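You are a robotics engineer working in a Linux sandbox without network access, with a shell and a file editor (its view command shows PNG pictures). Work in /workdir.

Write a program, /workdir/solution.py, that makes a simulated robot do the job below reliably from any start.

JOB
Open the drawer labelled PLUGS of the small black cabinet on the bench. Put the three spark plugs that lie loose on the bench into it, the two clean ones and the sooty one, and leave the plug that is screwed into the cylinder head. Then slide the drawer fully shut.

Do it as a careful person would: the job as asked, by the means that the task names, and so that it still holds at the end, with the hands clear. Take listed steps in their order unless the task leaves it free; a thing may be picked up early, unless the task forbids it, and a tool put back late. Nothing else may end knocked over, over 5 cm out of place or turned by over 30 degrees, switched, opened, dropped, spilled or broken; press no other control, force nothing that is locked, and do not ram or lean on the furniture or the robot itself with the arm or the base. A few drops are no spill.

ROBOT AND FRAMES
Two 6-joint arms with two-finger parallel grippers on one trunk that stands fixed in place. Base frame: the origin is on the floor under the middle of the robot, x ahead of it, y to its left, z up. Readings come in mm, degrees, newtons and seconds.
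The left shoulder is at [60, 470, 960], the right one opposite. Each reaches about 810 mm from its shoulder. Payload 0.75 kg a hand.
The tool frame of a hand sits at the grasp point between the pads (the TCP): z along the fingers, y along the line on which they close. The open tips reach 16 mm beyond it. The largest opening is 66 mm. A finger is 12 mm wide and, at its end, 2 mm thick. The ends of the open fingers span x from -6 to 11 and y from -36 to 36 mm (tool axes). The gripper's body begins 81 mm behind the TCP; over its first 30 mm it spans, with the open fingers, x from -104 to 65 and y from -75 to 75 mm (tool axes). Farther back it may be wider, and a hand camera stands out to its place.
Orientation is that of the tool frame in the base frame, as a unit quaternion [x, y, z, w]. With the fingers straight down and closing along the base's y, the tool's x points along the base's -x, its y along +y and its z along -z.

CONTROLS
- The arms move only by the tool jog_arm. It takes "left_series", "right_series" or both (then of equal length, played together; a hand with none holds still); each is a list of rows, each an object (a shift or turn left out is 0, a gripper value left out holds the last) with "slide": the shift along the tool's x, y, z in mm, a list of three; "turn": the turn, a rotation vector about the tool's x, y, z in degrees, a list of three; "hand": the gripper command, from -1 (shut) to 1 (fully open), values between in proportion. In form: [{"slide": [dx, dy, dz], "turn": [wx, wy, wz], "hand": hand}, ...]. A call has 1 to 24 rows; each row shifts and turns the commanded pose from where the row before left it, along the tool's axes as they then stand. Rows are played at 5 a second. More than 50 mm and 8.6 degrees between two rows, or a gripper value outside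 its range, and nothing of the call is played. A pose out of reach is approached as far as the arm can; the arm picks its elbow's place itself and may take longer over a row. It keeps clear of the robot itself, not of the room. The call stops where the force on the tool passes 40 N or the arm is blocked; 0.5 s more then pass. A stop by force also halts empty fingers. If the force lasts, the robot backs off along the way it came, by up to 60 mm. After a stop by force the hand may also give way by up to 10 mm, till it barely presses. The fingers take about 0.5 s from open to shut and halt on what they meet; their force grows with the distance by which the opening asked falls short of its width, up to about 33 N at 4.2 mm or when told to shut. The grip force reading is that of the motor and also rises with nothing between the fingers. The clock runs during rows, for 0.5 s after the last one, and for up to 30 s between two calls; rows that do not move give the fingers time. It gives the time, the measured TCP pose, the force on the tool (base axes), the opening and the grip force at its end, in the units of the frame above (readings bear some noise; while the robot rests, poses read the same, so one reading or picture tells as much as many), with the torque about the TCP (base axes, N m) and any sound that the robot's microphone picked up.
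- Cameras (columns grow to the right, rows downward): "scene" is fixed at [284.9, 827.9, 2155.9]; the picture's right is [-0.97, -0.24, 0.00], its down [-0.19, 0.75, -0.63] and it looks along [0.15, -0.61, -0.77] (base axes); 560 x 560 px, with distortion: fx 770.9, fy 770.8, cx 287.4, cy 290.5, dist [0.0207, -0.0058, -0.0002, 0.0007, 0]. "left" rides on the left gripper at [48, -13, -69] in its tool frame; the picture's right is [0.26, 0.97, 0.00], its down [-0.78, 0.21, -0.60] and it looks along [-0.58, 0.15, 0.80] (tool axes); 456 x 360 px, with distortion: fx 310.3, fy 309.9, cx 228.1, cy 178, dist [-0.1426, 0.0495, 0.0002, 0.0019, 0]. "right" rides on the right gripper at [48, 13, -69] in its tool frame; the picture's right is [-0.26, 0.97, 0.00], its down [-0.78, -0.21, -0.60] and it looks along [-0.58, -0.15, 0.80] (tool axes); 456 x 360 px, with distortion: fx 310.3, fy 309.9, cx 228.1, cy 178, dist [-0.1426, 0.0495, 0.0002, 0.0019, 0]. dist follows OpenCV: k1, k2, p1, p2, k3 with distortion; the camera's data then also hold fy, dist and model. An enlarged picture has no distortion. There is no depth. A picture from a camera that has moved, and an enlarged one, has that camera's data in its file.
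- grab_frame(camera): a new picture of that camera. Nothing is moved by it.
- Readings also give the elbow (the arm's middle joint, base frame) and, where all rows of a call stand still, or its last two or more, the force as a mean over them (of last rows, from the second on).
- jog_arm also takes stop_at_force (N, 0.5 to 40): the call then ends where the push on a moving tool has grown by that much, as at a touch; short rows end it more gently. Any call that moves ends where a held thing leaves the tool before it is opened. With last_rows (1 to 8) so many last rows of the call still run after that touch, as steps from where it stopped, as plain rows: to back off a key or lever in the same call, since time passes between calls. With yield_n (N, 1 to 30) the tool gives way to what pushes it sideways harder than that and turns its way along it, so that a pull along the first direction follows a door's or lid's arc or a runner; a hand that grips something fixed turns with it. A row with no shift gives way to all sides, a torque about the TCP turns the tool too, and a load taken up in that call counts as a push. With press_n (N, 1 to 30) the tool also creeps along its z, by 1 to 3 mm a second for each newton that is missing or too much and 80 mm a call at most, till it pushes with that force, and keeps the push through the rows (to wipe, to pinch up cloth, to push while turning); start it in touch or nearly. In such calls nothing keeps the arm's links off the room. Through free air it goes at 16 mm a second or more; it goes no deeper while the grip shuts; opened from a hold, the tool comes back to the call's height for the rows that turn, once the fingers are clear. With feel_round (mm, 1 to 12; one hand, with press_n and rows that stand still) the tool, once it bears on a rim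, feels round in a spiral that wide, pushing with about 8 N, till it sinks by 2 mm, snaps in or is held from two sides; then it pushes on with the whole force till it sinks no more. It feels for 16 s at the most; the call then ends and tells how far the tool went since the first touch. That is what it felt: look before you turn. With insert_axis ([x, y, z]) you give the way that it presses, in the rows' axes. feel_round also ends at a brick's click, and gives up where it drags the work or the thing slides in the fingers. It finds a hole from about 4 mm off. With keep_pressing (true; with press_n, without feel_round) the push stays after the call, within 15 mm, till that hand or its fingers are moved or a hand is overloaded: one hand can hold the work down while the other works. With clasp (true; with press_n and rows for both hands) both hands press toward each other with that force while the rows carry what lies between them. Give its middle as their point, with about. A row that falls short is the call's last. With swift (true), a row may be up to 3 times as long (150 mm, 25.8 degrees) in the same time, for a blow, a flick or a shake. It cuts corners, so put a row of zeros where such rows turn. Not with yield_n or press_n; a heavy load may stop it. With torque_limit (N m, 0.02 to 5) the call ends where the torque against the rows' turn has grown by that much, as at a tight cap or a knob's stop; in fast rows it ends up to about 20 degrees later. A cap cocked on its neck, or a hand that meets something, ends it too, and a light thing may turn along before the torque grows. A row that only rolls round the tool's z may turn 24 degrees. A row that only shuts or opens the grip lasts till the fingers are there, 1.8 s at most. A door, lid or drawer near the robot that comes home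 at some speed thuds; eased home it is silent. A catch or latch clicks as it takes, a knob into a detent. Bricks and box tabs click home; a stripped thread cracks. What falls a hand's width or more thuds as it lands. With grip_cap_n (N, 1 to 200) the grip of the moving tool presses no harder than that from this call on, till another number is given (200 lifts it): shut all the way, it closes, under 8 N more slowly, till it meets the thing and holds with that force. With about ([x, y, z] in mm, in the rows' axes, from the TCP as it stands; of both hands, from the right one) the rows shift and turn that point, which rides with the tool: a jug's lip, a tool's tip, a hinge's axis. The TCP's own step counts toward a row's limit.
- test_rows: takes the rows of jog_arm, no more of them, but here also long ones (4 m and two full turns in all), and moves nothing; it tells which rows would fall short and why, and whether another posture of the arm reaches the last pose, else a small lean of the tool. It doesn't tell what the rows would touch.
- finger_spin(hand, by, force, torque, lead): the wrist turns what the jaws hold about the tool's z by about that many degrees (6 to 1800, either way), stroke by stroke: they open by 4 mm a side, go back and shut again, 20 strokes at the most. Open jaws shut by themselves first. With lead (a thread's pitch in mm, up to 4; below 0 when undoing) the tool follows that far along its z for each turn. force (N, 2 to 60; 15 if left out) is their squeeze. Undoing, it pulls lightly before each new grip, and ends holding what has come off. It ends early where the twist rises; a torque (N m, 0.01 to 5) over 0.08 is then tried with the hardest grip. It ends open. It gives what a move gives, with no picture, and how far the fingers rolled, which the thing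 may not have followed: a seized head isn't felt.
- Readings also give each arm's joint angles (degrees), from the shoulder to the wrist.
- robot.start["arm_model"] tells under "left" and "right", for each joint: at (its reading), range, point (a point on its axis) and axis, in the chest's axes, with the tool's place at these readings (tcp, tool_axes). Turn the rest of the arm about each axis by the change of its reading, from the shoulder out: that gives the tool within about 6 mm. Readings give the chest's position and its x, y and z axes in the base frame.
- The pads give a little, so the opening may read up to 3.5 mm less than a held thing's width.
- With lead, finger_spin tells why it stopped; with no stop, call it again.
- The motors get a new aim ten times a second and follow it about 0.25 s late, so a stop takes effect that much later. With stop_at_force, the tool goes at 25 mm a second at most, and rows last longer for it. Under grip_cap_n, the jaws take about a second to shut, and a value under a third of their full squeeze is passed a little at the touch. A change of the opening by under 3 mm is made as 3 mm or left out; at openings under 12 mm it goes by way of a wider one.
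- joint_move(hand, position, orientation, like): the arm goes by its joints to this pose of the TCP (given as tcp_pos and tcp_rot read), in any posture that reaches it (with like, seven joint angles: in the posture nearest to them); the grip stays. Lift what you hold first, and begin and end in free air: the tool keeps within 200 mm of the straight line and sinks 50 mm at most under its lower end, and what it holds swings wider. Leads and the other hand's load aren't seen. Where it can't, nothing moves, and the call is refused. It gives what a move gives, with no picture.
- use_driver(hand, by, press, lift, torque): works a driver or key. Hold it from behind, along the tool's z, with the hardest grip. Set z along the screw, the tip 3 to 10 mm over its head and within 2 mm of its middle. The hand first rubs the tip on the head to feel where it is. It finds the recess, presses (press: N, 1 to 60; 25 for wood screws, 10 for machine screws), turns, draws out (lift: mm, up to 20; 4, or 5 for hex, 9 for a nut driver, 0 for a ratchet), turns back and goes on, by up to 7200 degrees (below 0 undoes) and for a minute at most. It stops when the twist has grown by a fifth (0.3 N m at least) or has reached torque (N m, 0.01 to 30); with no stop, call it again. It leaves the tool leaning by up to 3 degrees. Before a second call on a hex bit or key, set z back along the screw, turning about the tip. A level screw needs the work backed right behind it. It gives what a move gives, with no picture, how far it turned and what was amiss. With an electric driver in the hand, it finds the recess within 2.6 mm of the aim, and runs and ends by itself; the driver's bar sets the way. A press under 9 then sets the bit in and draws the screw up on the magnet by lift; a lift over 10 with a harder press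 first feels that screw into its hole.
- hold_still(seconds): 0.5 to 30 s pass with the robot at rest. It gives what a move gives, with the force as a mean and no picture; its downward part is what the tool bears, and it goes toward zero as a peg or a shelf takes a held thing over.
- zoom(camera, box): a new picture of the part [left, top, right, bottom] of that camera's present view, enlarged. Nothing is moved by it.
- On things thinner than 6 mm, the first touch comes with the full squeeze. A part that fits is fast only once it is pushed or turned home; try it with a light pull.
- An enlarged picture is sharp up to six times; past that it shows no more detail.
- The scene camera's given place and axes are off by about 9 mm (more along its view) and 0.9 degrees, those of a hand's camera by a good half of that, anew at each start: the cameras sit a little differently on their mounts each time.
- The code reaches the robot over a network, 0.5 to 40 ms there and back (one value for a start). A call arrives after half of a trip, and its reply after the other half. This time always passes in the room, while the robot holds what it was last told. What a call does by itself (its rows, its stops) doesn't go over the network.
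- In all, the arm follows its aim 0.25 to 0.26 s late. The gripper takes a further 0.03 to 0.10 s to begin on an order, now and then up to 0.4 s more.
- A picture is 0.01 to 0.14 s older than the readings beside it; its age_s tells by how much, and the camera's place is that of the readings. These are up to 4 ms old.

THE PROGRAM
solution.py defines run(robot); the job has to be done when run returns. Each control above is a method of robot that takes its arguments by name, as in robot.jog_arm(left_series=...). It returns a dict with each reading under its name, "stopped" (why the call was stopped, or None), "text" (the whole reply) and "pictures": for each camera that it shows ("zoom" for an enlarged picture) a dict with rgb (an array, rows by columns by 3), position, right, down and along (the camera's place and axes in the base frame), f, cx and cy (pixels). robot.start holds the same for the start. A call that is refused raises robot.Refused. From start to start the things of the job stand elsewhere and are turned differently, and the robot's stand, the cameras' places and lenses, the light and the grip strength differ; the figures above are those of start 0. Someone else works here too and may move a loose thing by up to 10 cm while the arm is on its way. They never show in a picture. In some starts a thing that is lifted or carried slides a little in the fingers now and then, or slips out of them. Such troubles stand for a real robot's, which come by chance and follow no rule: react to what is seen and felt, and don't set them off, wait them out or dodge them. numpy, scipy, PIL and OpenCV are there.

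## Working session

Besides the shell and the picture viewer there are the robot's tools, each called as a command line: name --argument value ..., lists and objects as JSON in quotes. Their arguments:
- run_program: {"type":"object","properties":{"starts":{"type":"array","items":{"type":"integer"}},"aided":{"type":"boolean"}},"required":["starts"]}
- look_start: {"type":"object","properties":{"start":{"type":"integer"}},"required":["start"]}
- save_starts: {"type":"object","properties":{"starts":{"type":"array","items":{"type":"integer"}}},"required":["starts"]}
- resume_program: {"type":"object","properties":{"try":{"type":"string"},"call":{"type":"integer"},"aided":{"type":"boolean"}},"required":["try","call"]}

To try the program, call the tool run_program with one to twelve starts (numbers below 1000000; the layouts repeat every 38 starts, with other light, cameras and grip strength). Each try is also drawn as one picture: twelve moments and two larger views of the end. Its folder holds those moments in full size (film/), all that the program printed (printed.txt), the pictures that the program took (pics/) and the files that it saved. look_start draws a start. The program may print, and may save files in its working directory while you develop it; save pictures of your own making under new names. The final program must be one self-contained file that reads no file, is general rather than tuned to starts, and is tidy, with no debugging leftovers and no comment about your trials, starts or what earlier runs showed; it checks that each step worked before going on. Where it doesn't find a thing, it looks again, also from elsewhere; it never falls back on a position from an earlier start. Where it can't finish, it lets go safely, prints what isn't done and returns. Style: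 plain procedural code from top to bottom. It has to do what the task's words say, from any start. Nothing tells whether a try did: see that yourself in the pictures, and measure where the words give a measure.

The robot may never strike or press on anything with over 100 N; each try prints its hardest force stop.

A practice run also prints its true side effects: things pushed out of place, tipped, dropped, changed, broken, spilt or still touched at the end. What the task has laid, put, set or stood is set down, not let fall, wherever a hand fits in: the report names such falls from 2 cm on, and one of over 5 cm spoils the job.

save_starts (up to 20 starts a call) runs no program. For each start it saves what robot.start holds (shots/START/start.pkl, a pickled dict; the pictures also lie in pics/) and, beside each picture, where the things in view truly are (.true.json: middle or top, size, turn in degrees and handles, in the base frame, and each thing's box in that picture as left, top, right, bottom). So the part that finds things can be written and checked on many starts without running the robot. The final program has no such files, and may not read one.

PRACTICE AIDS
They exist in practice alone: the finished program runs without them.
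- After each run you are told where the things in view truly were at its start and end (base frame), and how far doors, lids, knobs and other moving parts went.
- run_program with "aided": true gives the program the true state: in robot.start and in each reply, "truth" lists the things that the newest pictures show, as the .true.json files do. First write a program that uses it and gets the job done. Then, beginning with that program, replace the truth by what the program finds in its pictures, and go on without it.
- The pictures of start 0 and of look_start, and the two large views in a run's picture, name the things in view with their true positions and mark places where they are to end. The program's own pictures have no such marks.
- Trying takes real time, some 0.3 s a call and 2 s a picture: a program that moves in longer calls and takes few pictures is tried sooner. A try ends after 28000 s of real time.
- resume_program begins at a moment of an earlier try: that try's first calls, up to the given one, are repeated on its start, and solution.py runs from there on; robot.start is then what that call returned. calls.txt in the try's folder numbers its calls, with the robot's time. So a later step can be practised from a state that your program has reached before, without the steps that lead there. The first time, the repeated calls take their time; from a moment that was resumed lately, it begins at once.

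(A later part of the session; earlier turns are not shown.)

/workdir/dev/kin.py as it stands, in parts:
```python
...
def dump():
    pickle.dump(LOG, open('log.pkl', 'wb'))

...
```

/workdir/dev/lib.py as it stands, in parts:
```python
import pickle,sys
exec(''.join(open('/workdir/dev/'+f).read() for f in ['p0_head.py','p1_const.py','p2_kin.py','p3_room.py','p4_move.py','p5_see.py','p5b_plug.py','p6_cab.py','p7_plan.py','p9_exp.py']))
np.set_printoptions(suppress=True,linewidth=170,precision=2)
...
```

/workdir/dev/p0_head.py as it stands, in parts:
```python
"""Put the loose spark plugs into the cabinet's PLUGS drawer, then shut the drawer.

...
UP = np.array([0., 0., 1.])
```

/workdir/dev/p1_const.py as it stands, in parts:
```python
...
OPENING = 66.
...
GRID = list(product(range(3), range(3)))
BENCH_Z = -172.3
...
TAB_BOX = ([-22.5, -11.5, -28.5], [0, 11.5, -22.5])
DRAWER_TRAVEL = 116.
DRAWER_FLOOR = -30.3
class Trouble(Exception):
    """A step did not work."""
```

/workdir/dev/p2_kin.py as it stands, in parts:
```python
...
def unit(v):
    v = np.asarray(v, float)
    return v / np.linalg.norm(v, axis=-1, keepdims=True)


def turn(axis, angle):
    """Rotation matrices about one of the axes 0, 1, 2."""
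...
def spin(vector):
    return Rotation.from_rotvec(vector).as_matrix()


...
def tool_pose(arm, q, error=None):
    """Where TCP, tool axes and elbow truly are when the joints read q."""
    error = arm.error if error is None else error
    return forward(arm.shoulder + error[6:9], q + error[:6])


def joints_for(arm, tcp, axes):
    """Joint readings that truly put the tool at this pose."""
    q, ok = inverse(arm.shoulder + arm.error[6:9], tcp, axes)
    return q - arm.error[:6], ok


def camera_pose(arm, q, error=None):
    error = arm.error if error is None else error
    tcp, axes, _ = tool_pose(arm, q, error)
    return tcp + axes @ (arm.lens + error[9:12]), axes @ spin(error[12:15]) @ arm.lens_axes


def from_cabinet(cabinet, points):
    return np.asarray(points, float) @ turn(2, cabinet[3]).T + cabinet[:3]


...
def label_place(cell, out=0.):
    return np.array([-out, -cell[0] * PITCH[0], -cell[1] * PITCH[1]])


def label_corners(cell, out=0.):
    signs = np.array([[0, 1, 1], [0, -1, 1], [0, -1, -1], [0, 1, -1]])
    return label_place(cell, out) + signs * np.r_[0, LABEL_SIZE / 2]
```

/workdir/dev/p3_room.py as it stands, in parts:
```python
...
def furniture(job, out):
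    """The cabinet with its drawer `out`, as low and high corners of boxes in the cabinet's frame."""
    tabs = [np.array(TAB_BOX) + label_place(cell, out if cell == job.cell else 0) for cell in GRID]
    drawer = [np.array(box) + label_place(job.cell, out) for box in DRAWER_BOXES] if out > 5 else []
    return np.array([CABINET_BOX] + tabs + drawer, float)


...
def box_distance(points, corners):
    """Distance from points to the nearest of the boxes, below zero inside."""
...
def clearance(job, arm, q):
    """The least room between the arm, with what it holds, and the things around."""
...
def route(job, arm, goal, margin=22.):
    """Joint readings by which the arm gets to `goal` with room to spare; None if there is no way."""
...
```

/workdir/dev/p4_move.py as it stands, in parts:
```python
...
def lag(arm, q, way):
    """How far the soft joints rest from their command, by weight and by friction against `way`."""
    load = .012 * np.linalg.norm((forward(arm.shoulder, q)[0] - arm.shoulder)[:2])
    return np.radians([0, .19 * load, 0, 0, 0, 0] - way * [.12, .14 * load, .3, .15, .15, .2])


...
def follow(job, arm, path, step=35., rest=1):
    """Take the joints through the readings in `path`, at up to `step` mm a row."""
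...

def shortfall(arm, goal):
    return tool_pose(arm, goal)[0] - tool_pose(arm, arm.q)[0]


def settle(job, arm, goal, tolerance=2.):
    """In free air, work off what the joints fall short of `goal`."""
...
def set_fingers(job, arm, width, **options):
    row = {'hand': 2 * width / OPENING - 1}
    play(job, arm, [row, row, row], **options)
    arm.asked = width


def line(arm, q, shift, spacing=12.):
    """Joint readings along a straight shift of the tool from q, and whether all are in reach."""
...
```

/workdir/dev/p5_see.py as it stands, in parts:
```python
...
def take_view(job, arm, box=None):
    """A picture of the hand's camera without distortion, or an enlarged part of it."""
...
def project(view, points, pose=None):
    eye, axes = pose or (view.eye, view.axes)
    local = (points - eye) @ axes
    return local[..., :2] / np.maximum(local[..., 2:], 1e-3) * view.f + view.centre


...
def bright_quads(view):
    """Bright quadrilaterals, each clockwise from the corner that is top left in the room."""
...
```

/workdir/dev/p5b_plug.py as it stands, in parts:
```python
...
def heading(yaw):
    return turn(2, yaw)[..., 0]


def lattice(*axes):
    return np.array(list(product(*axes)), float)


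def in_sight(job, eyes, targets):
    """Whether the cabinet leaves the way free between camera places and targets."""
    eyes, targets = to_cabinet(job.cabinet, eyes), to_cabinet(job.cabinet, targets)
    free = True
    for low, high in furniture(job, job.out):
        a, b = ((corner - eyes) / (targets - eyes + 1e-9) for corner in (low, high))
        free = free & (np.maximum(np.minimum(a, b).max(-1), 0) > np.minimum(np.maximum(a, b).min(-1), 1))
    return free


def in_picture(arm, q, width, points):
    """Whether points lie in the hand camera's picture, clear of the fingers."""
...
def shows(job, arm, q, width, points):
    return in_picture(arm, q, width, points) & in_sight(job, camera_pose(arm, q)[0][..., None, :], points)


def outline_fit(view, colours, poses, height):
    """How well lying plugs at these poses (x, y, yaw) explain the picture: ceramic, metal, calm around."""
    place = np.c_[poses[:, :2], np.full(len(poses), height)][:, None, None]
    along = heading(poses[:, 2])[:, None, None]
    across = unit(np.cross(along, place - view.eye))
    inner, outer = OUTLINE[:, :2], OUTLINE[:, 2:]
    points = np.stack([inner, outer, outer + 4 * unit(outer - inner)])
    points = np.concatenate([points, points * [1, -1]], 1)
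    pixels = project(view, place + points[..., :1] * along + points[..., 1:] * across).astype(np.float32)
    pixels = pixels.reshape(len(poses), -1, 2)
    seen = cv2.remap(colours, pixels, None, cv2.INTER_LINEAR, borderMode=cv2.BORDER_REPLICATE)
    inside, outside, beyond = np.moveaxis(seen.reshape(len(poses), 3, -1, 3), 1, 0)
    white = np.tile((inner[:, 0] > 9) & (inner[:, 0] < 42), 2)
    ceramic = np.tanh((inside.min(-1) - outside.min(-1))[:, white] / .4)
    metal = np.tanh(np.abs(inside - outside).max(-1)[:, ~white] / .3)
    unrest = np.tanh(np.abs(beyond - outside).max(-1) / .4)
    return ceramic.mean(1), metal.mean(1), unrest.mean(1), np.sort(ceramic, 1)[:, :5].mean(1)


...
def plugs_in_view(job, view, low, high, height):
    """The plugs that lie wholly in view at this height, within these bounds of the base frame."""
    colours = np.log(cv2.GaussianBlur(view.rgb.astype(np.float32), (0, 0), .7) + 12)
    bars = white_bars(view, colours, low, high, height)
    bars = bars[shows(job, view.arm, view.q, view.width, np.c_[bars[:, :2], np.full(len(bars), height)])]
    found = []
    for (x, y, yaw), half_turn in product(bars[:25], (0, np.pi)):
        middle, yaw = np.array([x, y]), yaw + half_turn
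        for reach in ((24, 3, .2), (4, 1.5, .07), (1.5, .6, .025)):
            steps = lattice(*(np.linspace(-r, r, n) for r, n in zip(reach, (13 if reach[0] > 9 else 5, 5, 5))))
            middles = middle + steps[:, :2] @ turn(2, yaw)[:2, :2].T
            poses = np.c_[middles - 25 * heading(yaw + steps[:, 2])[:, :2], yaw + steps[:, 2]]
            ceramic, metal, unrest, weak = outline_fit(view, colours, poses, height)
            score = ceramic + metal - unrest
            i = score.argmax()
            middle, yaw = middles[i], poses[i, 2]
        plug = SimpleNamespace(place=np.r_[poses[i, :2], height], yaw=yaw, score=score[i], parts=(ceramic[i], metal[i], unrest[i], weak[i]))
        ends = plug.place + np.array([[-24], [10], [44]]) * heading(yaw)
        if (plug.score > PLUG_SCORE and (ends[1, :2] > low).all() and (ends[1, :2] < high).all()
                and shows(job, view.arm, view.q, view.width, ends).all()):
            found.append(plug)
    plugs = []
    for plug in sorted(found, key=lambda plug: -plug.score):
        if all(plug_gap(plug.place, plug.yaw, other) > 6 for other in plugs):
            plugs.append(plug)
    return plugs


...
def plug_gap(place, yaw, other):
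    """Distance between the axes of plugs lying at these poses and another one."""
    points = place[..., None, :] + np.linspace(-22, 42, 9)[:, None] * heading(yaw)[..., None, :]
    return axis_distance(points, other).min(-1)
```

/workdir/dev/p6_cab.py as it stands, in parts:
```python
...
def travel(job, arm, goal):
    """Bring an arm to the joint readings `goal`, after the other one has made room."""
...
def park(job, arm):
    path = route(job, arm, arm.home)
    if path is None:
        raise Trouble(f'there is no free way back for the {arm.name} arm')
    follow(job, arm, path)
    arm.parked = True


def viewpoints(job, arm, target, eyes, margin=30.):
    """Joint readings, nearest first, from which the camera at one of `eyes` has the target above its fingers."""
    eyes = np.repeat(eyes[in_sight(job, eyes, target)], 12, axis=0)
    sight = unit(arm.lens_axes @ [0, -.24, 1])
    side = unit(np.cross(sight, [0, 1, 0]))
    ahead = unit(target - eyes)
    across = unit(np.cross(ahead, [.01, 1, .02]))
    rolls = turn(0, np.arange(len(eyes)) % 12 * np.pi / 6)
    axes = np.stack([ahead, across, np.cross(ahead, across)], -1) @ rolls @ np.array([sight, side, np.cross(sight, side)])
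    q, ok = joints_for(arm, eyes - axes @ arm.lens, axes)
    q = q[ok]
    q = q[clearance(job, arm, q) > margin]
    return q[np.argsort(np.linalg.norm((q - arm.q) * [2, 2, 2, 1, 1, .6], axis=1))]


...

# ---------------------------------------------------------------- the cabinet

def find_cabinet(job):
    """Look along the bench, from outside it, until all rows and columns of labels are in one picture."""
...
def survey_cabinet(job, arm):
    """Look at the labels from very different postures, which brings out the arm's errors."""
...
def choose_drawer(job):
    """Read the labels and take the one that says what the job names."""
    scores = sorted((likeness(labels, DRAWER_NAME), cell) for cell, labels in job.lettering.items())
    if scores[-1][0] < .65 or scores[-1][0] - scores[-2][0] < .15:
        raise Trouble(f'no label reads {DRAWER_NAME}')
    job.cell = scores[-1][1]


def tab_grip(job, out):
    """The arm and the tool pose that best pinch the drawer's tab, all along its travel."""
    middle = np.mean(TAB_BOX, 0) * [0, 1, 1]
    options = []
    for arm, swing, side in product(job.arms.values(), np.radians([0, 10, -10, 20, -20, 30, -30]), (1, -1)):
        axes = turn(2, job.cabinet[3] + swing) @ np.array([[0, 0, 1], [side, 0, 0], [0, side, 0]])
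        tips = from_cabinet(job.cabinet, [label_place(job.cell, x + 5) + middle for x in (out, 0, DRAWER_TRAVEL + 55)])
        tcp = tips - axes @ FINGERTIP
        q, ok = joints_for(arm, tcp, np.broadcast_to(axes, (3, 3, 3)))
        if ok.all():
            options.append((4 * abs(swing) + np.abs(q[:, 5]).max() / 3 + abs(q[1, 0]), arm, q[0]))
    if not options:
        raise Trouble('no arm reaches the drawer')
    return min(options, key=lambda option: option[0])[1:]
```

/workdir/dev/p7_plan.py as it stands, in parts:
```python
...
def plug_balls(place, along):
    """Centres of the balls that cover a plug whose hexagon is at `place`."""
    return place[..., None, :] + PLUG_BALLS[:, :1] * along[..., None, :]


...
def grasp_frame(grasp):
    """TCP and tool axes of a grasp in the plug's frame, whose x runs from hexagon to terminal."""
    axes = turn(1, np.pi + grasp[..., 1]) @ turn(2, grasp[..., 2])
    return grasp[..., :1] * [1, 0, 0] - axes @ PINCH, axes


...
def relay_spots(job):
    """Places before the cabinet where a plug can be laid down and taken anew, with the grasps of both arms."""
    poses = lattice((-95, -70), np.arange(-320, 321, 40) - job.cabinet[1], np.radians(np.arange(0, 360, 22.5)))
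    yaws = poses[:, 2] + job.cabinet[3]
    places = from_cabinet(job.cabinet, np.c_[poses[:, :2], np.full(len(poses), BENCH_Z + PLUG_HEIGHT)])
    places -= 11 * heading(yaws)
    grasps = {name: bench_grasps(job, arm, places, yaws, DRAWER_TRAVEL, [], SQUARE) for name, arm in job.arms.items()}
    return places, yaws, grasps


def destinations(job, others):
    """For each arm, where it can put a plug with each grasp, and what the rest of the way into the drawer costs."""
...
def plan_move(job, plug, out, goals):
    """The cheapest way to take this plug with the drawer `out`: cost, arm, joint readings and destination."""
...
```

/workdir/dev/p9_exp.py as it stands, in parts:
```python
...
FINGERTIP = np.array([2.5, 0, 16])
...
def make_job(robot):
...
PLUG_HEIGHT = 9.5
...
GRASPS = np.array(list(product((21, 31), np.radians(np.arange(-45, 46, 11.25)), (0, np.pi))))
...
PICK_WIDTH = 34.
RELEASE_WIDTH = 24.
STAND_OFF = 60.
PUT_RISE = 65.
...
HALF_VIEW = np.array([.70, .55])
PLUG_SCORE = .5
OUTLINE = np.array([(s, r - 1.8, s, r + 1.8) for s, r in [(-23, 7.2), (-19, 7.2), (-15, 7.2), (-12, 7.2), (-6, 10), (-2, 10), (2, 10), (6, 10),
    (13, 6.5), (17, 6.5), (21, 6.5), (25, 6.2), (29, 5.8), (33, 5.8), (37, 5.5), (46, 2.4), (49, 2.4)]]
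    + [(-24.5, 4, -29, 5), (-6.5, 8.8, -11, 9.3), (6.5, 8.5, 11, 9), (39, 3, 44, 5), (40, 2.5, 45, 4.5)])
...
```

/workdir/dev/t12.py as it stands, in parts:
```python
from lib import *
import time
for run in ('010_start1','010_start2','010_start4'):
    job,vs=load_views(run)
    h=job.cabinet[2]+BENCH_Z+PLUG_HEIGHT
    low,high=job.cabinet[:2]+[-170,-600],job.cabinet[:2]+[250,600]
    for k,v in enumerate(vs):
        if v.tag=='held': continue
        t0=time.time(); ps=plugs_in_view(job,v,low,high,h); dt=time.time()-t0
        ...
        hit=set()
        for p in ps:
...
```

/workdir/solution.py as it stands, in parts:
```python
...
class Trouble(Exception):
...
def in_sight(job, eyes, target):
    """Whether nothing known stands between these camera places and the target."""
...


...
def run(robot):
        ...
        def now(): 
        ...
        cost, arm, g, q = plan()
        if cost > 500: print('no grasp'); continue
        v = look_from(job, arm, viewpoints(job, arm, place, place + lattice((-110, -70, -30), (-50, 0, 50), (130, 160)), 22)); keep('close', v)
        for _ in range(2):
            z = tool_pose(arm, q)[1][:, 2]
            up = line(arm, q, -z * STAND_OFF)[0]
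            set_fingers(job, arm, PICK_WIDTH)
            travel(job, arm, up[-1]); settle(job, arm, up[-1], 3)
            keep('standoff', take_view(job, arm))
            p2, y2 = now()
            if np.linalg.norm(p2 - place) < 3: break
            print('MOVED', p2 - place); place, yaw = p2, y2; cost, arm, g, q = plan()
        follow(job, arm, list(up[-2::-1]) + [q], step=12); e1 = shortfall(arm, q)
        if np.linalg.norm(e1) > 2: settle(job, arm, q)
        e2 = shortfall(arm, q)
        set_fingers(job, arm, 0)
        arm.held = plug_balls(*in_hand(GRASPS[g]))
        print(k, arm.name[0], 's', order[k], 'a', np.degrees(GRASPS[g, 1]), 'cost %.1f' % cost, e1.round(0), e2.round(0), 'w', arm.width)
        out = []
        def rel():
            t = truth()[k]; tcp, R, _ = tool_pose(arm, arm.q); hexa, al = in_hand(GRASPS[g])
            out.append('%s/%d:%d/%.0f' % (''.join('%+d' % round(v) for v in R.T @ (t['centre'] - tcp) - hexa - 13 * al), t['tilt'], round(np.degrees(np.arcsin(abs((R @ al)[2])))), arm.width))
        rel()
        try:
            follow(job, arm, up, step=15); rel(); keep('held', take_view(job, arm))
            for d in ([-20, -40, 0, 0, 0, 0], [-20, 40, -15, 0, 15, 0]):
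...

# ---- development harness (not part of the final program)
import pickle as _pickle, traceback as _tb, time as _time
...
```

```bash
cd /workdir/dev; cat > p8_act.py <<'E'
# ---------------------------------------------------------------- the drawer

def nearest_arm(job, point):
    return min(job.arms.values(), key=lambda arm: np.linalg.norm(arm.shoulder - point))


def drawer_in_view(job, view):
    """The cabinet's pose and how far the drawer is out; None if the view does not tell."""
    quads = np.array(bright_quads(view)).reshape(-1, 4, 2)
    if len(quads) < 4:
        return None
    corners = np.array([label_corners(cell) for cell in GRID if cell != job.cell])
    miss = np.abs(project(view, from_cabinet(job.cabinet, corners))[:, None] - quads).max((2, 3))
    corners, pixels = corners[miss.min(1) < 22], quads[miss.argmin(1)[miss.min(1) < 22]]
    if len(corners) < 3:
        return None

    def picture_of(points, v):
        return project(view, from_cabinet(v[:4], points @ spin([*v[4:], 0]).T))

    fit = least_squares(lambda v: np.r_[(picture_of(corners, v) - pixels).ravel(), 60 * v[4:]],
                        np.r_[job.cabinet, 0, 0], loss='soft_l1', f_scale=.5, x_scale=[1, 1, 1, .004, .004, .004])
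    outs = np.arange(-4, DRAWER_TRAVEL + 12, .1)
    miss = np.abs(picture_of(np.array([label_corners(job.cell, out) for out in outs]), fit.x)[:, None] - quads)
    miss = np.sqrt((miss**2).mean((2, 3))).min(1)
    if np.median(np.abs(fit.fun)) > .6 or miss.min() > 3:
        return None
    return np.r_[fit.x[:2], job.cabinet[2], fit.x[3]], outs[miss.argmin()]


def measure_drawer(job):
    """See how far the drawer is out, and where the loose cabinet stands now."""
    arm = nearest_arm(job, job.cabinet[:3])
    set_fingers(job, arm, OPENING)
    target = from_cabinet(job.cabinet, label_place(np.add(job.cell, 1) / 2, job.out / 2))
    eyes = from_cabinet(job.cabinet, label_place(job.cell) + lattice((-300, -260, -220), np.arange(-200, 101, 50), (0, 50, 100)))
    choices = viewpoints(job, arm, target, eyes)
    corners = from_cabinet(job.cabinet, [label_corners(cell, job.out * (cell == job.cell)) for cell in GRID])
    whole = shows(job, arm, choices, OPENING, corners.reshape(-1, 3)).reshape(-1, len(GRID), 4).all(-1)
    own = GRID.index(job.cell)
    slant = np.arccos(unit(corners[own].mean(0) - camera_pose(arm, choices)[0]) @ heading(job.cabinet[3]))
    worth = 9 * whole[:, own] + np.minimum(whole.sum(1), 7) - 6 * np.abs(slant - .55) - effort(arm, choices) / 2
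    for view in views_from(job, arm, choices, worth):
        seen = drawer_in_view(job, view)
        if seen:
            job.cabinet, job.out = seen
            return
    raise Trouble('the drawer could not be seen')


def reach_drawer(job, spot, width):
    """Bring level fingertips to this spot, given from the drawer's label; returns the arm and its joint readings."""
    options = []
    for arm, swing, side in product(job.arms.values(), np.radians([0, 10, -10, 20, -20, 30, -30]), (1, -1)):
        axes = turn(2, job.cabinet[3] + swing) @ np.array([[0, 0, 1], [side, 0, 0], [0, side, 0]])
        tips = from_cabinet(job.cabinet, [label_place(job.cell, out) + spot for out in (job.out, -15, DRAWER_TRAVEL + 60)])
        q, ok = joints_for(arm, tips - axes @ FINGERTIP, np.broadcast_to(axes, (3, 3, 3)))
        if ok.all():
            options.append((4 * abs(swing) + np.abs(q[:, 5]).max() / 3 + abs(q[1, 0]), arm, q[0]))
    if not options:
        raise Trouble('no arm reaches the drawer')
    _, arm, q = min(options, key=lambda option: option[0])
    set_fingers(job, arm, width)
    approach(job, arm, q, -55 * heading(job.cabinet[3]))
    return arm, q


def drag(job, arm, q, shift):
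    """Shift the tool from q against the drawer's friction, slowly; returns how far it falls short."""
    length, way = np.linalg.norm(shift), unit(shift)
    start, done, asked = tool_pose(arm, q)[0], 0., 0.
    while length - done > 1.5 and asked - done < HARDEST_LAG:
        step = min(length - done, 20, HARDEST_LAG + 6 - asked + done)
        asked += step
        follow(job, arm, [line(arm, q, way * asked)[0][-1]], step=6, rest=2)
        done = (tool_pose(arm, arm.q)[0] - start) @ way
        print('  drag', round(asked), round(done, 1), arm.width)
    return length - done


def open_drawer(job):
    """Pinch the tab and pull the drawer out."""
    outward = -heading(job.cabinet[3])
    for _ in range(4):
        arm, q = reach_drawer(job, np.mean(TAB_BOX, 0) * [0, 1, 1] - [5, 0, 0], 34)
        settle(job, arm, q)
        set_fingers(job, arm, 0)
        if 2 < arm.width < 9:
            travelled = DRAWER_TRAVEL - job.out
            job.out += travelled - drag(job, arm, q, outward * travelled)
        set_fingers(job, arm, 34)
        withdraw(job, arm, outward * 45)
        measure_drawer(job)
        print('opened', job.out, job.cabinet)
        if job.out > DRAWER_TRAVEL - 6:
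            return
    raise Trouble('the drawer does not open')


def shut_drawer(job):
    """Ease the drawer home with shut fingertips."""
    inward = heading(job.cabinet[3])
    for attempt in range(3):
        arm, q = reach_drawer(job, [-3, 0, -8], 0)
        drag(job, arm, q, inward * (job.out + 3 + 2 * attempt))
        follow(job, arm, line(arm, aimed(arm), inward * 5)[0], step=4, rest=3)
        withdraw(job, arm, -inward * 60)
        job.out = 0.
        measure_drawer(job)
        print('shut', job.out, job.cabinet)
        if job.out < 1.5:
            return
    raise Trouble('the drawer does not shut')


def look_into_drawer(job):
    """The plugs that can be seen lying in the open drawer."""
    middle = from_cabinet(job.cabinet, label_place(job.cell, job.out) + [62, 0, DRAWER_FLOOR + PLUG_HEIGHT])
    arm = nearest_arm(job, middle)
    set_fingers(job, arm, OPENING)
    choices = viewpoints(job, arm, middle, middle + lattice((-70, -45, -20), (-40, -20, 0, 20, 40), (150, 180, 210)), 25)
    floor = middle + lattice((-50, -25, 0, 25, 50, 65), (-38, 0, 38), [0])
    worth = shows(job, arm, choices, OPENING, floor).sum(1) - effort(arm, choices) / 3
    for view in views_from(job, arm, choices, worth):
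        job.views.append(('drawer', view, job.cabinet.copy(), job.out, len(job.robot.log)))
        return plugs_in_view(job, view, middle[:2] - [60, 48], middle[:2] + [75, 48], middle[2])
    return []


# ---------------------------------------------------------------- finding the plugs

def note_plugs(job, view):
    """Bring the list of plugs on the bench up to date with this view; returns those that it shows."""
    low, high = job.cabinet[:2] + BENCH_AREA
    seen = plugs_in_view(job, view, low, high, job.cabinet[2] + BENCH_Z + PLUG_HEIGHT)
    job.plugs = seen + [plug for plug in job.plugs
                        if all(plug_gap(plug.place, plug.yaw, new) > 12 for new in seen)
                        and not shows(job, view.arm, view.q, view.width, plug_ends(plug, 12)).all()]
    job.views.append(('bench', view, job.cabinet.copy(), job.out, len(job.robot.log)))
    return seen


def search_bench(job, wanted):
    """Look over the bench, outward from where a plug was last missed, until so many plugs are known."""
    spots = lattice(*(np.arange(low + 25, high, 35) for low, high in BENCH_AREA.T), [BENCH_Z + PLUG_HEIGHT])
    spots = from_cabinet(job.cabinet, spots[box_distance(spots, furniture(job, 0)) > 15])
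    spots = spots[np.argsort(np.linalg.norm(spots - job.missed, axis=1))]
    around = lattice((-36, 36), (-36, 36), [0])
    while len(spots) and len(job.plugs) < wanted:
        arm = nearest_arm(job, spots[0])
        if arm.asked != OPENING:
            set_fingers(job, arm, OPENING)
        eyes = spots[0] + lattice((-210, -150, -90, -30), (-110, -40, 40, 110), (170, 290)) + job.dice.uniform(-20, 20, 3)
        choices = viewpoints(job, arm, spots[0], eyes)
        near = spots[:120]

        def covered(q):
            framed = in_picture(arm, q, OPENING, (near[:, None] + around).reshape(-1, 3))
            steep = unit(camera_pose(arm, q)[0][..., None, :] - near)[..., 2] > .6
            return framed.reshape(*q.shape[:-1], len(near), 4).all(-1) & steep & shows(job, arm, q, OPENING, near)

        cover = covered(choices)
        worth = 100 * cover[:, 0] + cover.sum(1) - 2 * effort(arm, choices)
        done = np.zeros(len(spots), bool)
        for view in views_from(job, arm, choices, worth):
            note_plugs(job, view)
            done[:len(near)] = covered(view.q)
            break
        spots = spots[1:][~done[1:]]


def look_closely(job, arm, plug):
    """Measure a plug from above; returns it anew, or None if it is not there."""
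    set_fingers(job, arm, OPENING)
    middle = plug.place + 11 * heading(plug.yaw)
    choices = viewpoints(job, arm, middle, middle + lattice((-170, -120, -70, -20), (-110, -55, 0, 55, 110), (110, 150, 190)), 22)
    sight = camera_pose(arm, choices)[0] - middle
    framed = in_picture(arm, choices, OPENING, middle + lattice((-45, 45), (-45, 45), [0])).all(1)
    whole = shows(job, arm, choices, OPENING, plug_ends(plug, 6)).all(1)
    worth = (20 * whole + 5 * framed + 6 * unit(sight)[:, 2] - 4 * np.abs(unit(sight) @ heading(plug.yaw))
             - np.linalg.norm(sight, axis=1) / 100 - effort(arm, choices) / 3)
    for view in views_from(job, arm, choices, worth, 2):
        for seen in note_plugs(job, view):
            if plug_gap(seen.place, seen.yaw, plug) < 15:
                return seen
    job.plugs = [other for other in job.plugs if other is not plug]
    job.missed = plug.place
    return None


def still_there(view, plug):
    """Whether the plug's white ceramic shows where it is expected."""
    steps = lattice(np.linspace(-4, 4, 3), np.linspace(-4, 4, 9), np.radians([-5, 0, 5]))
    poses = np.c_[plug.place[:2] + steps[:, :2] @ turn(2, plug.yaw)[:2, :2].T, plug.yaw + steps[:, 2]]
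    ceramic, metal, unrest, weak = outline_fit(view, log_colours(view), poses, plug.place[2])
    print('  there', ceramic.max().round(2), weak.max().round(2), steps[weak.argmax()])
    return ceramic.max() > .7


# ---------------------------------------------------------------- moving the plugs

def pick_up(job, plug, move):
    """Take a plug by its ceramic and lift it clear of the bench."""
    arm, back = move.arm, -STAND_OFF * tool_pose(move.arm, move.q)[1][:, 2]
    set_fingers(job, arm, PICK_WIDTH)
    above = line(arm, move.q, back)[0][-1]
    travel(job, arm, above)
    settle(job, arm, above, 3)
    view = take_view(job, arm)
    job.views.append(('standoff', view, job.cabinet.copy(), job.out, len(job.robot.log)))
    job.missed = plug.place
    job.plugs = [other for other in job.plugs if other is not plug]
    if not still_there(view, plug):
        raise Trouble('a plug is not where it was')
    descend(job, arm, move.q, back)
    set_fingers(job, arm, 0)
    print('  grip', arm.width, shortfall(arm, move.q).round(1))
    if not CERAMIC_WIDTH[0] < arm.width < CERAMIC_WIDTH[1]:
        set_fingers(job, arm, PICK_WIDTH)
        withdraw(job, arm, back)
        raise Trouble('the fingers missed the ceramic')
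    tcp, axes = grasp_frame(GRASPS[move.goal.kind])
    arm.held = (plug_balls(np.zeros(3), np.array([1., 0, 0])) - tcp) @ axes
    follow(job, arm, line(arm, move.q, back)[0], step=15)


def put_down(job, arm, goal):
    """Carry the plug to its destination, lower it till it touches and let go."""
    back = PUT_RISE * UP if goal.final else -STAND_OFF * tool_pose(arm, goal.q)[1][:, 2]
    approach(job, arm, goal.q, back)
    print('  put', arm.width, shortfall(arm, goal.q).round(1), report(job, arm))
    if arm.width < CERAMIC_WIDTH[0] / 2:
        raise Trouble('a plug has left the fingers')
    arm.held = None
    set_fingers(job, arm, RELEASE_WIDTH if goal.final else PICK_WIDTH)
    (job.inside if goal.final else job.plugs).append(goal)
    withdraw(job, arm, back)


def next_plug(job):
    """The plug to move next, and the drawer's state for it: those to be passed on come before the drawer opens."""
    plans = []
    for plug in job.plugs:
        goals = destinations(job, [other for other in job.plugs if other is not plug])
        opened, shut = (plan_move(job, plug, out, goals) for out in (DRAWER_TRAVEL, 0))
        if job.out > 5:
            plans.append((opened.cost, plug, opened, True) if opened.cost < np.inf else (1000 + shut.cost, plug, shut, False))
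        elif opened.goal.final and opened.cost <= shut.cost:
            plans.append((1000 + opened.cost, plug, opened, True))
        else:
            plans.append((shut.cost, plug, shut, False))
    cost, *plan = min(plans, key=lambda entry: entry[0])
    if cost == np.inf:
        raise Trouble('a plug cannot be reached')
    return plan


def move_a_plug(job):
    """Take one plug a stage further: into the drawer, or to where that can be done from."""
    plug, move, needs_open = next_plug(job)
    if needs_open != (job.out > 5):
        (open_drawer if needs_open else shut_drawer)(job)
        return
    plug = look_closely(job, move.arm, plug)
    if plug is None:
        raise Trouble('a plug is not where it was')
    move = plan_move(job, plug, job.out, destinations(job, [other for other in job.plugs if other is not plug]))
    if move.cost == np.inf:
        raise Trouble('a plug cannot be reached')
    print(move.arm.name, plug.place.round(), round(np.degrees(plug.yaw)), 'cost %.1f' % move.cost, (GRASPS[move.goal.kind] * [1, 57.3, 57.3]).round(), 'IN' if move.goal.final else 'relay', move.goal.place.round(), round(np.degrees(move.goal.yaw)))
    pick_up(job, plug, move)
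    put_down(job, move.arm, move.goal)
    if move.goal.final:
        seen = look_into_drawer(job)
        print('  inside', [(p.place.round(), round(np.degrees(p.yaw)), round(p.score, 2)) for p in seen])


def report(job, arm):
    T = [t for t in job.robot.log[-1][2].get('truth', []) if t['name'].endswith('spark plug')]
    if not T or arm.held is None: return ''
    tcp, R, _ = tool_pose(arm, arm.q)
    c = tcp + R @ (arm.held[5] + (arm.held[5] - arm.held[6]) / 11)
    t = min(T, key=lambda t: np.linalg.norm(t['centre'] - c))
    return (t['centre'] - c).round(), t['centre'][2]


def recover(job):
    for arm in job.arms.values():
        if arm.held is not None and arm.width < CERAMIC_WIDTH[0] / 2:
            job.missed, arm.held = tool_pose(arm, arm.q)[0], None


def run(robot):
    job = make_job(robot)
    job.plugs, job.inside, job.views, job.dice = [], [], [], np.random.default_rng(0)
    robot.job = job
    find_cabinet(job)
    for arm in job.arms.values():
        survey_cabinet(job, arm)
    choose_drawer(job)
    job.spots = relay_spots(job)
    job.missed = from_cabinet(job.cabinet, [-70, 0, BENCH_Z])
    print(job.cabinet)
    for _ in range(24):
        if len(job.inside) >= 3:
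            break
        try:
            search_bench(job, 3 - len(job.inside))
            if not job.plugs:
                break
            move_a_plug(job)
        except Trouble as trouble:
            print('TROUBLE', trouble, len(robot.log))
            recover(job)
    shut_drawer(job)
    for arm in job.arms.values():
        park(job, arm)
E
python - <<'E'
s=open('p6_cab.py').read()
s=s[:s.index('def tab_grip')]
a,b=s.index('def viewpoints'),s.index('# ---------------------------------------------------------------- the cabinet')
s=s[:a]+'''def descend(job, arm, q, back):
    """From the place that lies `back` from q, go straight to q; errors are worked off just before it."""
    near = line(arm, q, 10 * unit(back))[0][-1]
    follow(job, arm, [*line(arm, near, back - 10 * unit(back))[0][-2::-1], near], step=12)
    settle(job, arm, near, 1.5)
    follow(job, arm, [q], step=5, rest=2)


def approach(job, arm, q, back):
    above = line(arm, q, back)[0][-1]
    travel(job, arm, above)
    settle(job, arm, above, 3)
    descend(job, arm, q, back)


def withdraw(job, arm, shift):
    follow(job, arm, line(arm, arm.q, shift)[0], step=15)


def effort(arm, choices):
    return np.linalg.norm((choices - arm.q) * [2, 2, 2, 1, 1, .6], axis=1)


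'''+s[a:b].replace("    q = q[clearance(job, arm, q) > margin]\n    return q[np.argsort(np.linalg.norm((q - arm.q) * [2, 2, 2, 1, 1, .6], axis=1))]","    q = q[clearance(job, arm, q) > margin]\n    return q[np.argsort(effort(arm, q))]")+'''def views_from(job, arm, choices, worth, count=3):
    """Pictures from up to so many of these joint readings: the most promising first, and each from a new place."""
    choices = choices[np.argsort(-worth, kind='stable')]
    for _ in range(count + 6):
        if not len(choices) or not count:
            return
        q, eyes = choices[0], camera_pose(arm, choices)[0]
        if route(job, arm, q) is None:
            choices = choices[np.abs(choices - q).max(1) > .3]
            continue
        choices, count = choices[np.linalg.norm(eyes - eyes[0], axis=1) > 45], count - 1
        travel(job, arm, q)
        yield take_view(job, arm)


'''+s[b:]
open('p6_cab.py','w').write(s)
s=open('p4_move.py').read()
s=s.replace('''def shortfall(''','''def aimed(arm):
    """The joint readings that the present command would give in free air."""
    return arm.aim - arm.trim + lag(arm, arm.q, arm.way)


def shortfall(''')
open('p4_move.py','w').write(s)
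s=open('p5b_plug.py').read()
s=s.replace("    colours = np.log(cv2.GaussianBlur(view.rgb.astype(np.float32), (0, 0), .7) + 12)\n","    colours = log_colours(view)\n")
s=s.replace("def outline_fit",'''def log_colours(view):
    return np.log(cv2.GaussianBlur(view.rgb.astype(np.float32), (0, 0), .7) + 12)


def plug_ends(plug, extra=0.):
    return plug.place + np.array([[-24 - extra], [10], [44 + extra]]) * heading(plug.yaw)


def outline_fit''')
s=s.replace("        ends = plug.place + np.array([[-24], [10], [44]]) * heading(yaw)\n        if (plug.score > PLUG_SCORE and","        ends = plug_ends(plug)\n        if (plug.score > PLUG_SCORE and weak[i] > PLUG_WEAK and")
s=s.replace("    inner, outer = OUTLINE","    place = place + 4 * np.cross(along, across)\n    inner, outer = OUTLINE")
open('p5b_plug.py','w').write(s)
s=open('p9_exp.py').read()
s=s.replace("PLUG_SCORE = .5","PLUG_SCORE = 1.1\nPLUG_WEAK = .6")+'''BENCH_AREA = np.array([[-165., -540.], [145., 540.]])
CERAMIC_WIDTH = (8.5, 13.5)
HARDEST_LAG = 30.
'''
open('p9_exp.py','w').write(s)
s=open('p7_plan.py').read()
s=s.replace("np.arange(-320, 321, 40) - job.cabinet[1]","np.arange(-400, 361, 40)")
open('p7_plan.py','w').write(s)
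s=open('harness.py').read()
s+='''    job = p.__dict__.get('job')
    if job:
        views = []
        for tag, v, cab, out, n in job.views:
            d = dict(vars(v)); d['arm'] = v.arm.name; d['cab'] = cab; d['out'] = out
            d['truth'] = [t for t in p.log[n - 1][2].get('truth', []) if t['name'].endswith('spark plug')]
            views.append((tag, d))
        _pickle.dump((views, job.cabinet, {n: vars(a) for n, a in job.arms.items()}), open('views.pkl', 'wb'))
'''
open('harness.py','w').write(s)
E
cat > mk.sh <<'E'
#!/bin/bash
cd /workdir/dev; cat p0_head.py p1_const.py p2_kin.py p3_room.py p4_move.py p5_see.py p5b_plug.py p6_cab.py p7_plan.py p9_exp.py p8_act.py "$@" harness.py > ../solution.py
E
./mk.sh; python t12.py | grep -v false; python -c "
import numpy as np
a=np.array([1.,0,0]); r=np.array([0,0,-1.]); n=np.cross(a,r); print(np.cross(a,n))"
```

```text
t1 2 survey TRUE  1.47 [0.99 0.81 0.33 0.98] [-2.3 -1.2] -3.0
t1 4 survey TRUE  1.40 [0.99 0.66 0.25 0.98] [0.2 4.9] 0.0
t1 4 survey TRUE  1.39 [0.99 0.72 0.32 0.97] [ 2.8 -4.8] -1.3
t1 5 survey TRUE  1.59 [0.99 0.93 0.33 0.97] [-1.9  4.8] 1.4
t1 5 survey TRUE  1.44 [0.99 0.85 0.4  0.97] [ 2.6 -5.4] -2.7
t1 7 close TRUE  1.46 [0.98 0.91 0.43 0.96] [-2.3 -4.2] -1.3
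t1 10 close TRUE  1.54 [0.98 0.95 0.39 0.94] [-2.5  5.2] 1.4
010_start1 13 MISS
t1 14 standoff TRUE  1.40 [0.99 0.7  0.29 0.96] [ 2.8 -2.5] -4.0
t2 1 survey TRUE  1.57 [0.98 0.94 0.35 0.94] [-0.2 -1.7] 1.0
t2 2 survey TRUE  1.47 [0.98 0.85 0.37 0.97] [-0.7 -3.3] 0.7
t2 4 survey TRUE  1.53 [1.   0.9  0.38 1.  ] [ 2.6 -2.7] -0.5
t2 5 survey TRUE  1.56 [0.99 0.91 0.33 0.97] [-2.9 -1.9] 0.0
t2 6 survey TRUE  1.48 [0.98 0.79 0.3  0.97] [-0.5 -1. ] 0.0
t2 7 close TRUE  1.53 [0.98 0.95 0.41 0.97] [-2.4 -3.9] 1.5
t2 8 standoff TRUE  1.45 [0.99 0.82 0.36 0.98] [-0.1 -2.2] -1.4
t2 10 close TRUE  1.53 [0.99 0.97 0.44 0.98] [-3.4 -2. ] -1.3
t2 13 close TRUE  1.43 [1.   0.82 0.39 1.  ] [2.2 0.3] -4.6
t2 14 standoff TRUE  1.44 [0.9  0.89 0.35 0.63] [-1.4 -3. ] 1.0
t4 1 survey TRUE  1.48 [0.92 0.83 0.28 0.84] [-2.6 -5.7] 2.0
t4 2 survey TRUE  1.47 [0.97 0.85 0.35 0.94] [-2.5 -3.4] -3.0
t4 4 survey TRUE  1.49 [0.98 0.87 0.36 0.97] [-5.2 -3.2] -0.7
t4 5 survey TRUE  1.59 [0.99 0.86 0.27 0.98] [-5.8 -1.3] -0.0
t4 5 survey TRUE  1.31 [0.97 0.62 0.28 0.95] [-5.2 -0.1] 5.7
t4 6 survey TRUE  1.34 [0.95 0.64 0.24 0.87] [24.  -1.7] 176.0
t4 7 close TRUE  1.43 [0.94 0.87 0.39 0.9 ] [-2.9 -4.9] 1.0
010_start4 8 MISS
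t4 10 close TRUE  1.47 [0.99 0.9  0.42 0.97] [-5.5  1.3] 2.4
0.4376082420349121
[ 0. -0.  1.]
```

run_program --starts '[1]' --aided true

```text
start 1: the program ran to its end; ended at 4 s after 2 calls; force stops 0; side effects: none; picture: runs/011_start1/film.png
truly, at the start (base frame, mm): plugs drawer middle [645.0, 116.0, 1073.0], slid to 0.0 (shut 0.0, open 121.0); spark plug middle [470.0, -165.0, 930.0], turned 121.0 degrees; sooty spark plug middle [539.0, 380.0, 930.0], turned -132.0 degrees; spark plug middle [654.0, 328.0, 930.0], turned 47.0 degrees
truly, at the end (base frame, mm): plugs drawer middle [645.0, 116.0, 1073.0], slid to 0.0 (shut 0.0, open 121.0); spark plug middle [470.0, -165.0, 930.0], turned 121.0 degrees; sooty spark plug middle [539.0, 380.0, 930.0], turned -132.0 degrees; spark plug middle [654.0, 328.0, 930.0], turned 47.0 degrees; nuts drawer middle [645.0, -96.0, 1073.0], slid to -0.0 (shut 0.0, open 121.0); needles drawer middle [645.0, -95.0, 1009.0], slid to 0.0 (shut 0.0, open 121.0); fuses drawer middle [645.0, 10.0, 1073.0], slid to 0.0 (shut 0.0, open 121.0); gaskets drawer middle [645.0, -95.0, 945.0], slid to 0.0 (shut 0.0, open 121.0); clips drawer middle [645.0, 11.0, 1009.0], slid to 0.0 (shut 0.0, open 121.0); black parts cabinet middle [665.0, 10.0, 1020.0], turned -90.0 degrees; floats drawer middle [645.0, 11.0, 945.0], slid to 0.0 (shut 0.0, open 121.0); additive bottle cap middle [740.0, -330.0, 1129.0], turned -90.0 degrees
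truly, parts that move: plugs drawer slides from 0 (shut) to 121 (open) mm: 0 at the start, 0 to 0 on the way, 0 at the end; nuts drawer slides from 0 (shut) to 121 (open) mm: -0 at the start, -0 to -0 on the way, -0 at the end; needles drawer slides from 0 (shut) to 121 (open) mm: 0 at the start, 0 to 0 on the way, 0 at the end; fuses drawer slides from 0 (shut) to 121 (open) mm: 0 at the start, 0 to 0 on the way, 0 at the end; gaskets drawer slides from 0 (shut) to 121 (open) mm: 0 at the start, 0 to 0 on the way, 0 at the end; clips drawer slides from 0 (shut) to 121 (open) mm: 0 at the start, 0 to 0 on the way, 0 at the end; floats drawer slides from 0 (shut) to 121 (open) mm: 0 at the start, 0 to 0 on the way, 0 at the end
Traceback (most recent call last):
  File "solution.py", line 1318, in run
    _run(p)
    ~~~~^^^
  File "solution.py", line 1281, in run
    survey_cabinet(job, arm)
    ~~~~~~~~~~~~~~^^^^^^^^^^
  File "solution.py", line 775, in survey_cabinet
    raise Trouble(f'the {arm.name} camera could not measure the cabinet')
<run_path>.Trouble: the left camera could not measure the cabinet
```

```bash
cd /workdir/dev; sed -i 's/np.minimum(np.maximum(a, b).min(-1), 1))/np.minimum(np.maximum(a, b).min(-1), .98))/' p5b_plug.py; wc -l p*.py; ./mk.sh
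```

```text
   19 p0_head.py
   28 p1_const.py
   91 p2_kin.py
   93 p3_room.py
   86 p4_move.py
  207 p5_see.py
  122 p5b_plug.py
  139 p6_cab.py
  144 p7_plan.py
  317 p8_act.py
   53 p9_exp.py
 1299 total
```

run_program --starts '[1]' --aided true

```text
start 1: the program ran to its end; ended at 11 s after 5 calls; force stops 0; side effects: none; picture: runs/012_start1/film.png
truly, at the start (base frame, mm): plugs drawer middle [645.0, 116.0, 1073.0], slid to 0.0 (shut 0.0, open 121.0); spark plug middle [470.0, -165.0, 930.0], turned 121.0 degrees; sooty spark plug middle [539.0, 380.0, 930.0], turned -132.0 degrees; spark plug middle [654.0, 328.0, 930.0], turned 47.0 degrees
truly, at the end (base frame, mm): plugs drawer middle [645.0, 116.0, 1073.0], slid to 0.0 (shut 0.0, open 121.0); spark plug middle [470.0, -165.0, 930.0], turned 121.0 degrees; sooty spark plug middle [539.0, 380.0, 930.0], turned -132.0 degrees; spark plug middle [654.0, 328.0, 930.0], turned 47.0 degrees; springs drawer middle [645.0, 117.0, 1009.0], slid to 0.0 (shut 0.0, open 121.0); fuses drawer middle [645.0, 10.0, 1073.0], slid to 0.0 (shut 0.0, open 121.0); clips drawer middle [645.0, 11.0, 1009.0], slid to 0.0 (shut 0.0, open 121.0); jets drawer middle [645.0, 117.0, 945.0], slid to 0.0 (shut 0.0, open 121.0); black parts cabinet middle [665.0, 10.0, 1020.0], turned -90.0 degrees; floats drawer middle [645.0, 11.0, 945.0], slid to 0.0 (shut 0.0, open 121.0); nuts drawer middle [645.0, -96.0, 1073.0], slid to -0.0 (shut 0.0, open 121.0); fuse middle [715.0, -18.0, 1066.0], turned -92.0 degrees; needles drawer middle [645.0, -95.0, 1009.0], slid to 0.0 (shut 0.0, open 121.0); socket middle [740.0, 275.0, 937.0], turned -87.0 degrees; gaskets drawer middle [645.0,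 -95.0, 945.0], slid to 0.0 (shut 0.0, open 121.0); socket middle [738.0, 322.0, 936.0], turned -90.0 degrees
truly, parts that move: plugs drawer slides from 0 (shut) to 121 (open) mm: 0 at the start, 0 to 0 on the way, 0 at the end; nuts drawer slides from 0 (shut) to 121 (open) mm: -0 at the start, -0 to -0 on the way, -0 at the end; needles drawer slides from 0 (shut) to 121 (open) mm: 0 at the start, 0 to 0 on the way, 0 at the end; fuses drawer slides from 0 (shut) to 121 (open) mm: 0 at the start, 0 to 0 on the way, 0 at the end; gaskets drawer slides from 0 (shut) to 121 (open) mm: 0 at the start, 0 to 0 on the way, 0 at the end; clips drawer slides from 0 (shut) to 121 (open) mm: 0 at the start, 0 to 0 on the way, 0 at the end; floats drawer slides from 0 (shut) to 121 (open) mm: 0 at the start, 0 to 0 on the way, 0 at the end; springs drawer slides from 0 (shut) to 121 (open) mm: 0 at the start, 0 to 0 on the way, 0 at the end
Traceback (most recent call last):
  File "solution.py", line 1318, in run
    _run(p)
    ~~~~^^^
  File "solution.py", line 1281, in run
    survey_cabinet(job, arm)
    ~~~~~~~~~~~~~~^^^^^^^^^^
  File "solution.py", line 775, in survey_cabinet
    raise Trouble(f'the {arm.name} camera could not measure the cabinet')
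<run_path>.Trouble: the left camera could not measure the cabinet
```

```bash
cd /workdir/dev; cat > replay.py <<'E'
"""replay a logged run offline through the current code: python replay.py RUN"""
import sys,pickle,traceback
src=open('/workdir/solution.py').read(); src=src[:src.index('# ---- development harness')]
exec(compile(src,'/workdir/solution.py','exec'))
np.set_printoptions(suppress=True,linewidth=170,precision=2)
class End(BaseException): pass
class Fake:
    class Refused(Exception): pass
    def __init__(s,run):
        s.all=pickle.load(open(f'/workdir/runs/{run}/log.pkl','rb')); s.start=s.all[0][2]; s.log=s.all[:1]
    def __getattr__(s,name):
        def call(**kw):
            if len(s.log)>=min(len(s.all),s.stop): raise End()
            e=s.all[len(s.log)]
            if e[0]!=name: print('diverged at',len(s.log),name,e[0]); raise End()
            s.log.append(e); return e[2]
        return call
def replay(r,stop=10**9):
    robot=Fake(r); robot.stop=stop
    try: run(robot)
    except End: pass
    except Exception: traceback.print_exc()
    return robot
if __name__=='__main__': replay(sys.argv[1])
E
python - <<'E'
from replay import *
r=replay('012_start1'); job=r.job; arm=job.arms['left']
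print(job.cabinet,len(job.sights),[e[0] for e in r.all])
target = from_cabinet(job.cabinet, label_place((1, 1)))
eyes = from_cabinet(job.cabinet, lattice((-290, -240, -190), np.arange(-306, 95, 50), (-70, -10, 50, 110)))
print(in_sight(job,eyes,target).sum(),len(eyes)); c=viewpoints(job,arm,target,eyes,40); print(len(c),clearance(job,arm,arm.q))
E
```

```text
[ 579.46  112.74 1093.95   -0.02] 2 ['start', 'jog_arm', 'grab_frame', 'jog_arm', 'jog_arm', 'grab_frame']
108 108
481 151.36282348632812Traceback (most recent call last):
  File "/workdir/dev/replay.py", line 20, in replay
    try: run(robot)
         ~~~^^^^^^^
  File "/workdir/solution.py", line 1281, in run
    survey_cabinet(job, arm)
    ~~~~~~~~~~~~~~^^^^^^^^^^
  File "/workdir/solution.py", line 775, in survey_cabinet
    raise Trouble(f'the {arm.name} camera could not measure the cabinet')
replay.Trouble: the left camera could not measure the cabinet
```

```bash
cd /workdir/dev; sed -n 750,776p ../solution.py; python - <<'E' 2>/dev/null
from replay import *
r=replay('012_start1'); job=r.job; arm=job.arms['left']
target = from_cabinet(job.cabinet, label_place((1, 1)))
eyes = from_cabinet(job.cabinet, lattice((-290, -240, -190), np.arange(-306, 95, 50), (-70, -10, 50, 110)))
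c=viewpoints(job,arm,target,eyes,40); print([route(job,arm,q) is not None for q in c[::40]]); print(c[:3])
E
```

```text
                add_sight(job, view)
                calibrate(job)
                return
            target = from_cabinet(frame, label_place((low + high) / 2))
    raise Trouble('the cabinet was not found')


def survey_cabinet(job, arm):
    """Look at the labels from very different postures, which brings out the arm's errors."""
    target = from_cabinet(job.cabinet, label_place((1, 1)))
    eyes = from_cabinet(job.cabinet, lattice((-290, -240, -190), np.arange(-306, 95, 50), (-70, -10, 50, 110)))
    weights = np.array([4, 3, 3, 1.2, 2, .7])
    visited = [view.q for view, _, _ in job.sights if view.arm is arm]
    for _ in range(11):
        choices = viewpoints(job, arm, target, eyes, 40)
        choices = choices[np.abs(choices[:, 3]) < 2]
        if visited:
            novelty = np.min([np.linalg.norm((choices - q) * weights, axis=1) for q in visited], 0)
            choices = choices[np.argsort(-novelty, kind='stable')]
        visited += list(choices[:1])
        view = look_from(job, arm, choices)
        if view and add_sight(job, view):
            calibrate(job)
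        if sum(seen.arm is arm for seen, _, _ in job.sights) >= 7:
            return
    raise Trouble(f'the {arm.name} camera could not measure the cabinet')

[True, True, True, True, True, True, True, True, True, True, True, True, True]
[[-0.49 -0.12  1.61 -0.65  0.97 -0.2 ]
 [-0.52  0.03  1.56 -0.8   0.79 -0.65]
 [-0.55  0.09  1.57 -0.7   0.75 -0.06]]
```

```bash
cd /workdir/dev; python - <<'E' 2>/dev/null
import replay as R
from replay import *
old=R.look_from
def lf(job,arm,ch):
    print(arm.name,len(ch),np.degrees(ch[:1]).round(),[R.route(job,arm,q) is not None for q in ch[:4]], job.cabinet); return old(job,arm,ch)
R.look_from=lf
r=replay('012_start1')
E
```

```text
right 630 [[ 62. -14. 103. -38.  59.  63.]] [True, True, True, True] [2000.     0.  1089.8    0. ]
left 430 [[-27.  -4.  90. -40.  56. -13.]] [True, True, True, True] [ 589.45  107.33 1094.36   -0.03]
left 0 [] [] [ 579.46  112.74 1093.95   -0.02]
left 0 [] [] [ 579.46  112.74 1093.95   -0.02]
left 0 [] [] [ 579.46  112.74 1093.95   -0.02]
left 0 [] [] [ 579.46  112.74 1093.95   -0.02]
left 0 [] [] [ 579.46  112.74 1093.95   -0.02]
left 0 [] [] [ 579.46  112.74 1093.95   -0.02]
left 0 [] [] [ 579.46  112.74 1093.95   -0.02]
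left 0 [] [] [ 579.46  112.74 1093.95   -0.02]
left 0 [] [] [ 579.46  112.74 1093.95   -0.02]
left 0 [] [] [ 579.46  112.74 1093.95   -0.02]
```

```bash
cd /workdir/dev; python - <<'E'
s=open('p6_cab.py').read()
s=s.replace('''    target = from_cabinet(job.cabinet, label_place((1, 1)))
    eyes = from_cabinet(job.cabinet, lattice((-290, -240, -190), np.arange(-306, 95, 50), (-70, -10, 50, 110)))
''','''    eyes = lattice((-290, -240, -190), np.arange(-306, 95, 50), (-70, -10, 50, 110))
''').replace("choices = viewpoints(job, arm, target, eyes, 40)","choices = viewpoints(job, arm, from_cabinet(job.cabinet, label_place((1, 1))), from_cabinet(job.cabinet, eyes), 40)")
open('p6_cab.py','w').write(s)
E
./mk.sh
```

```text
(no output)
```

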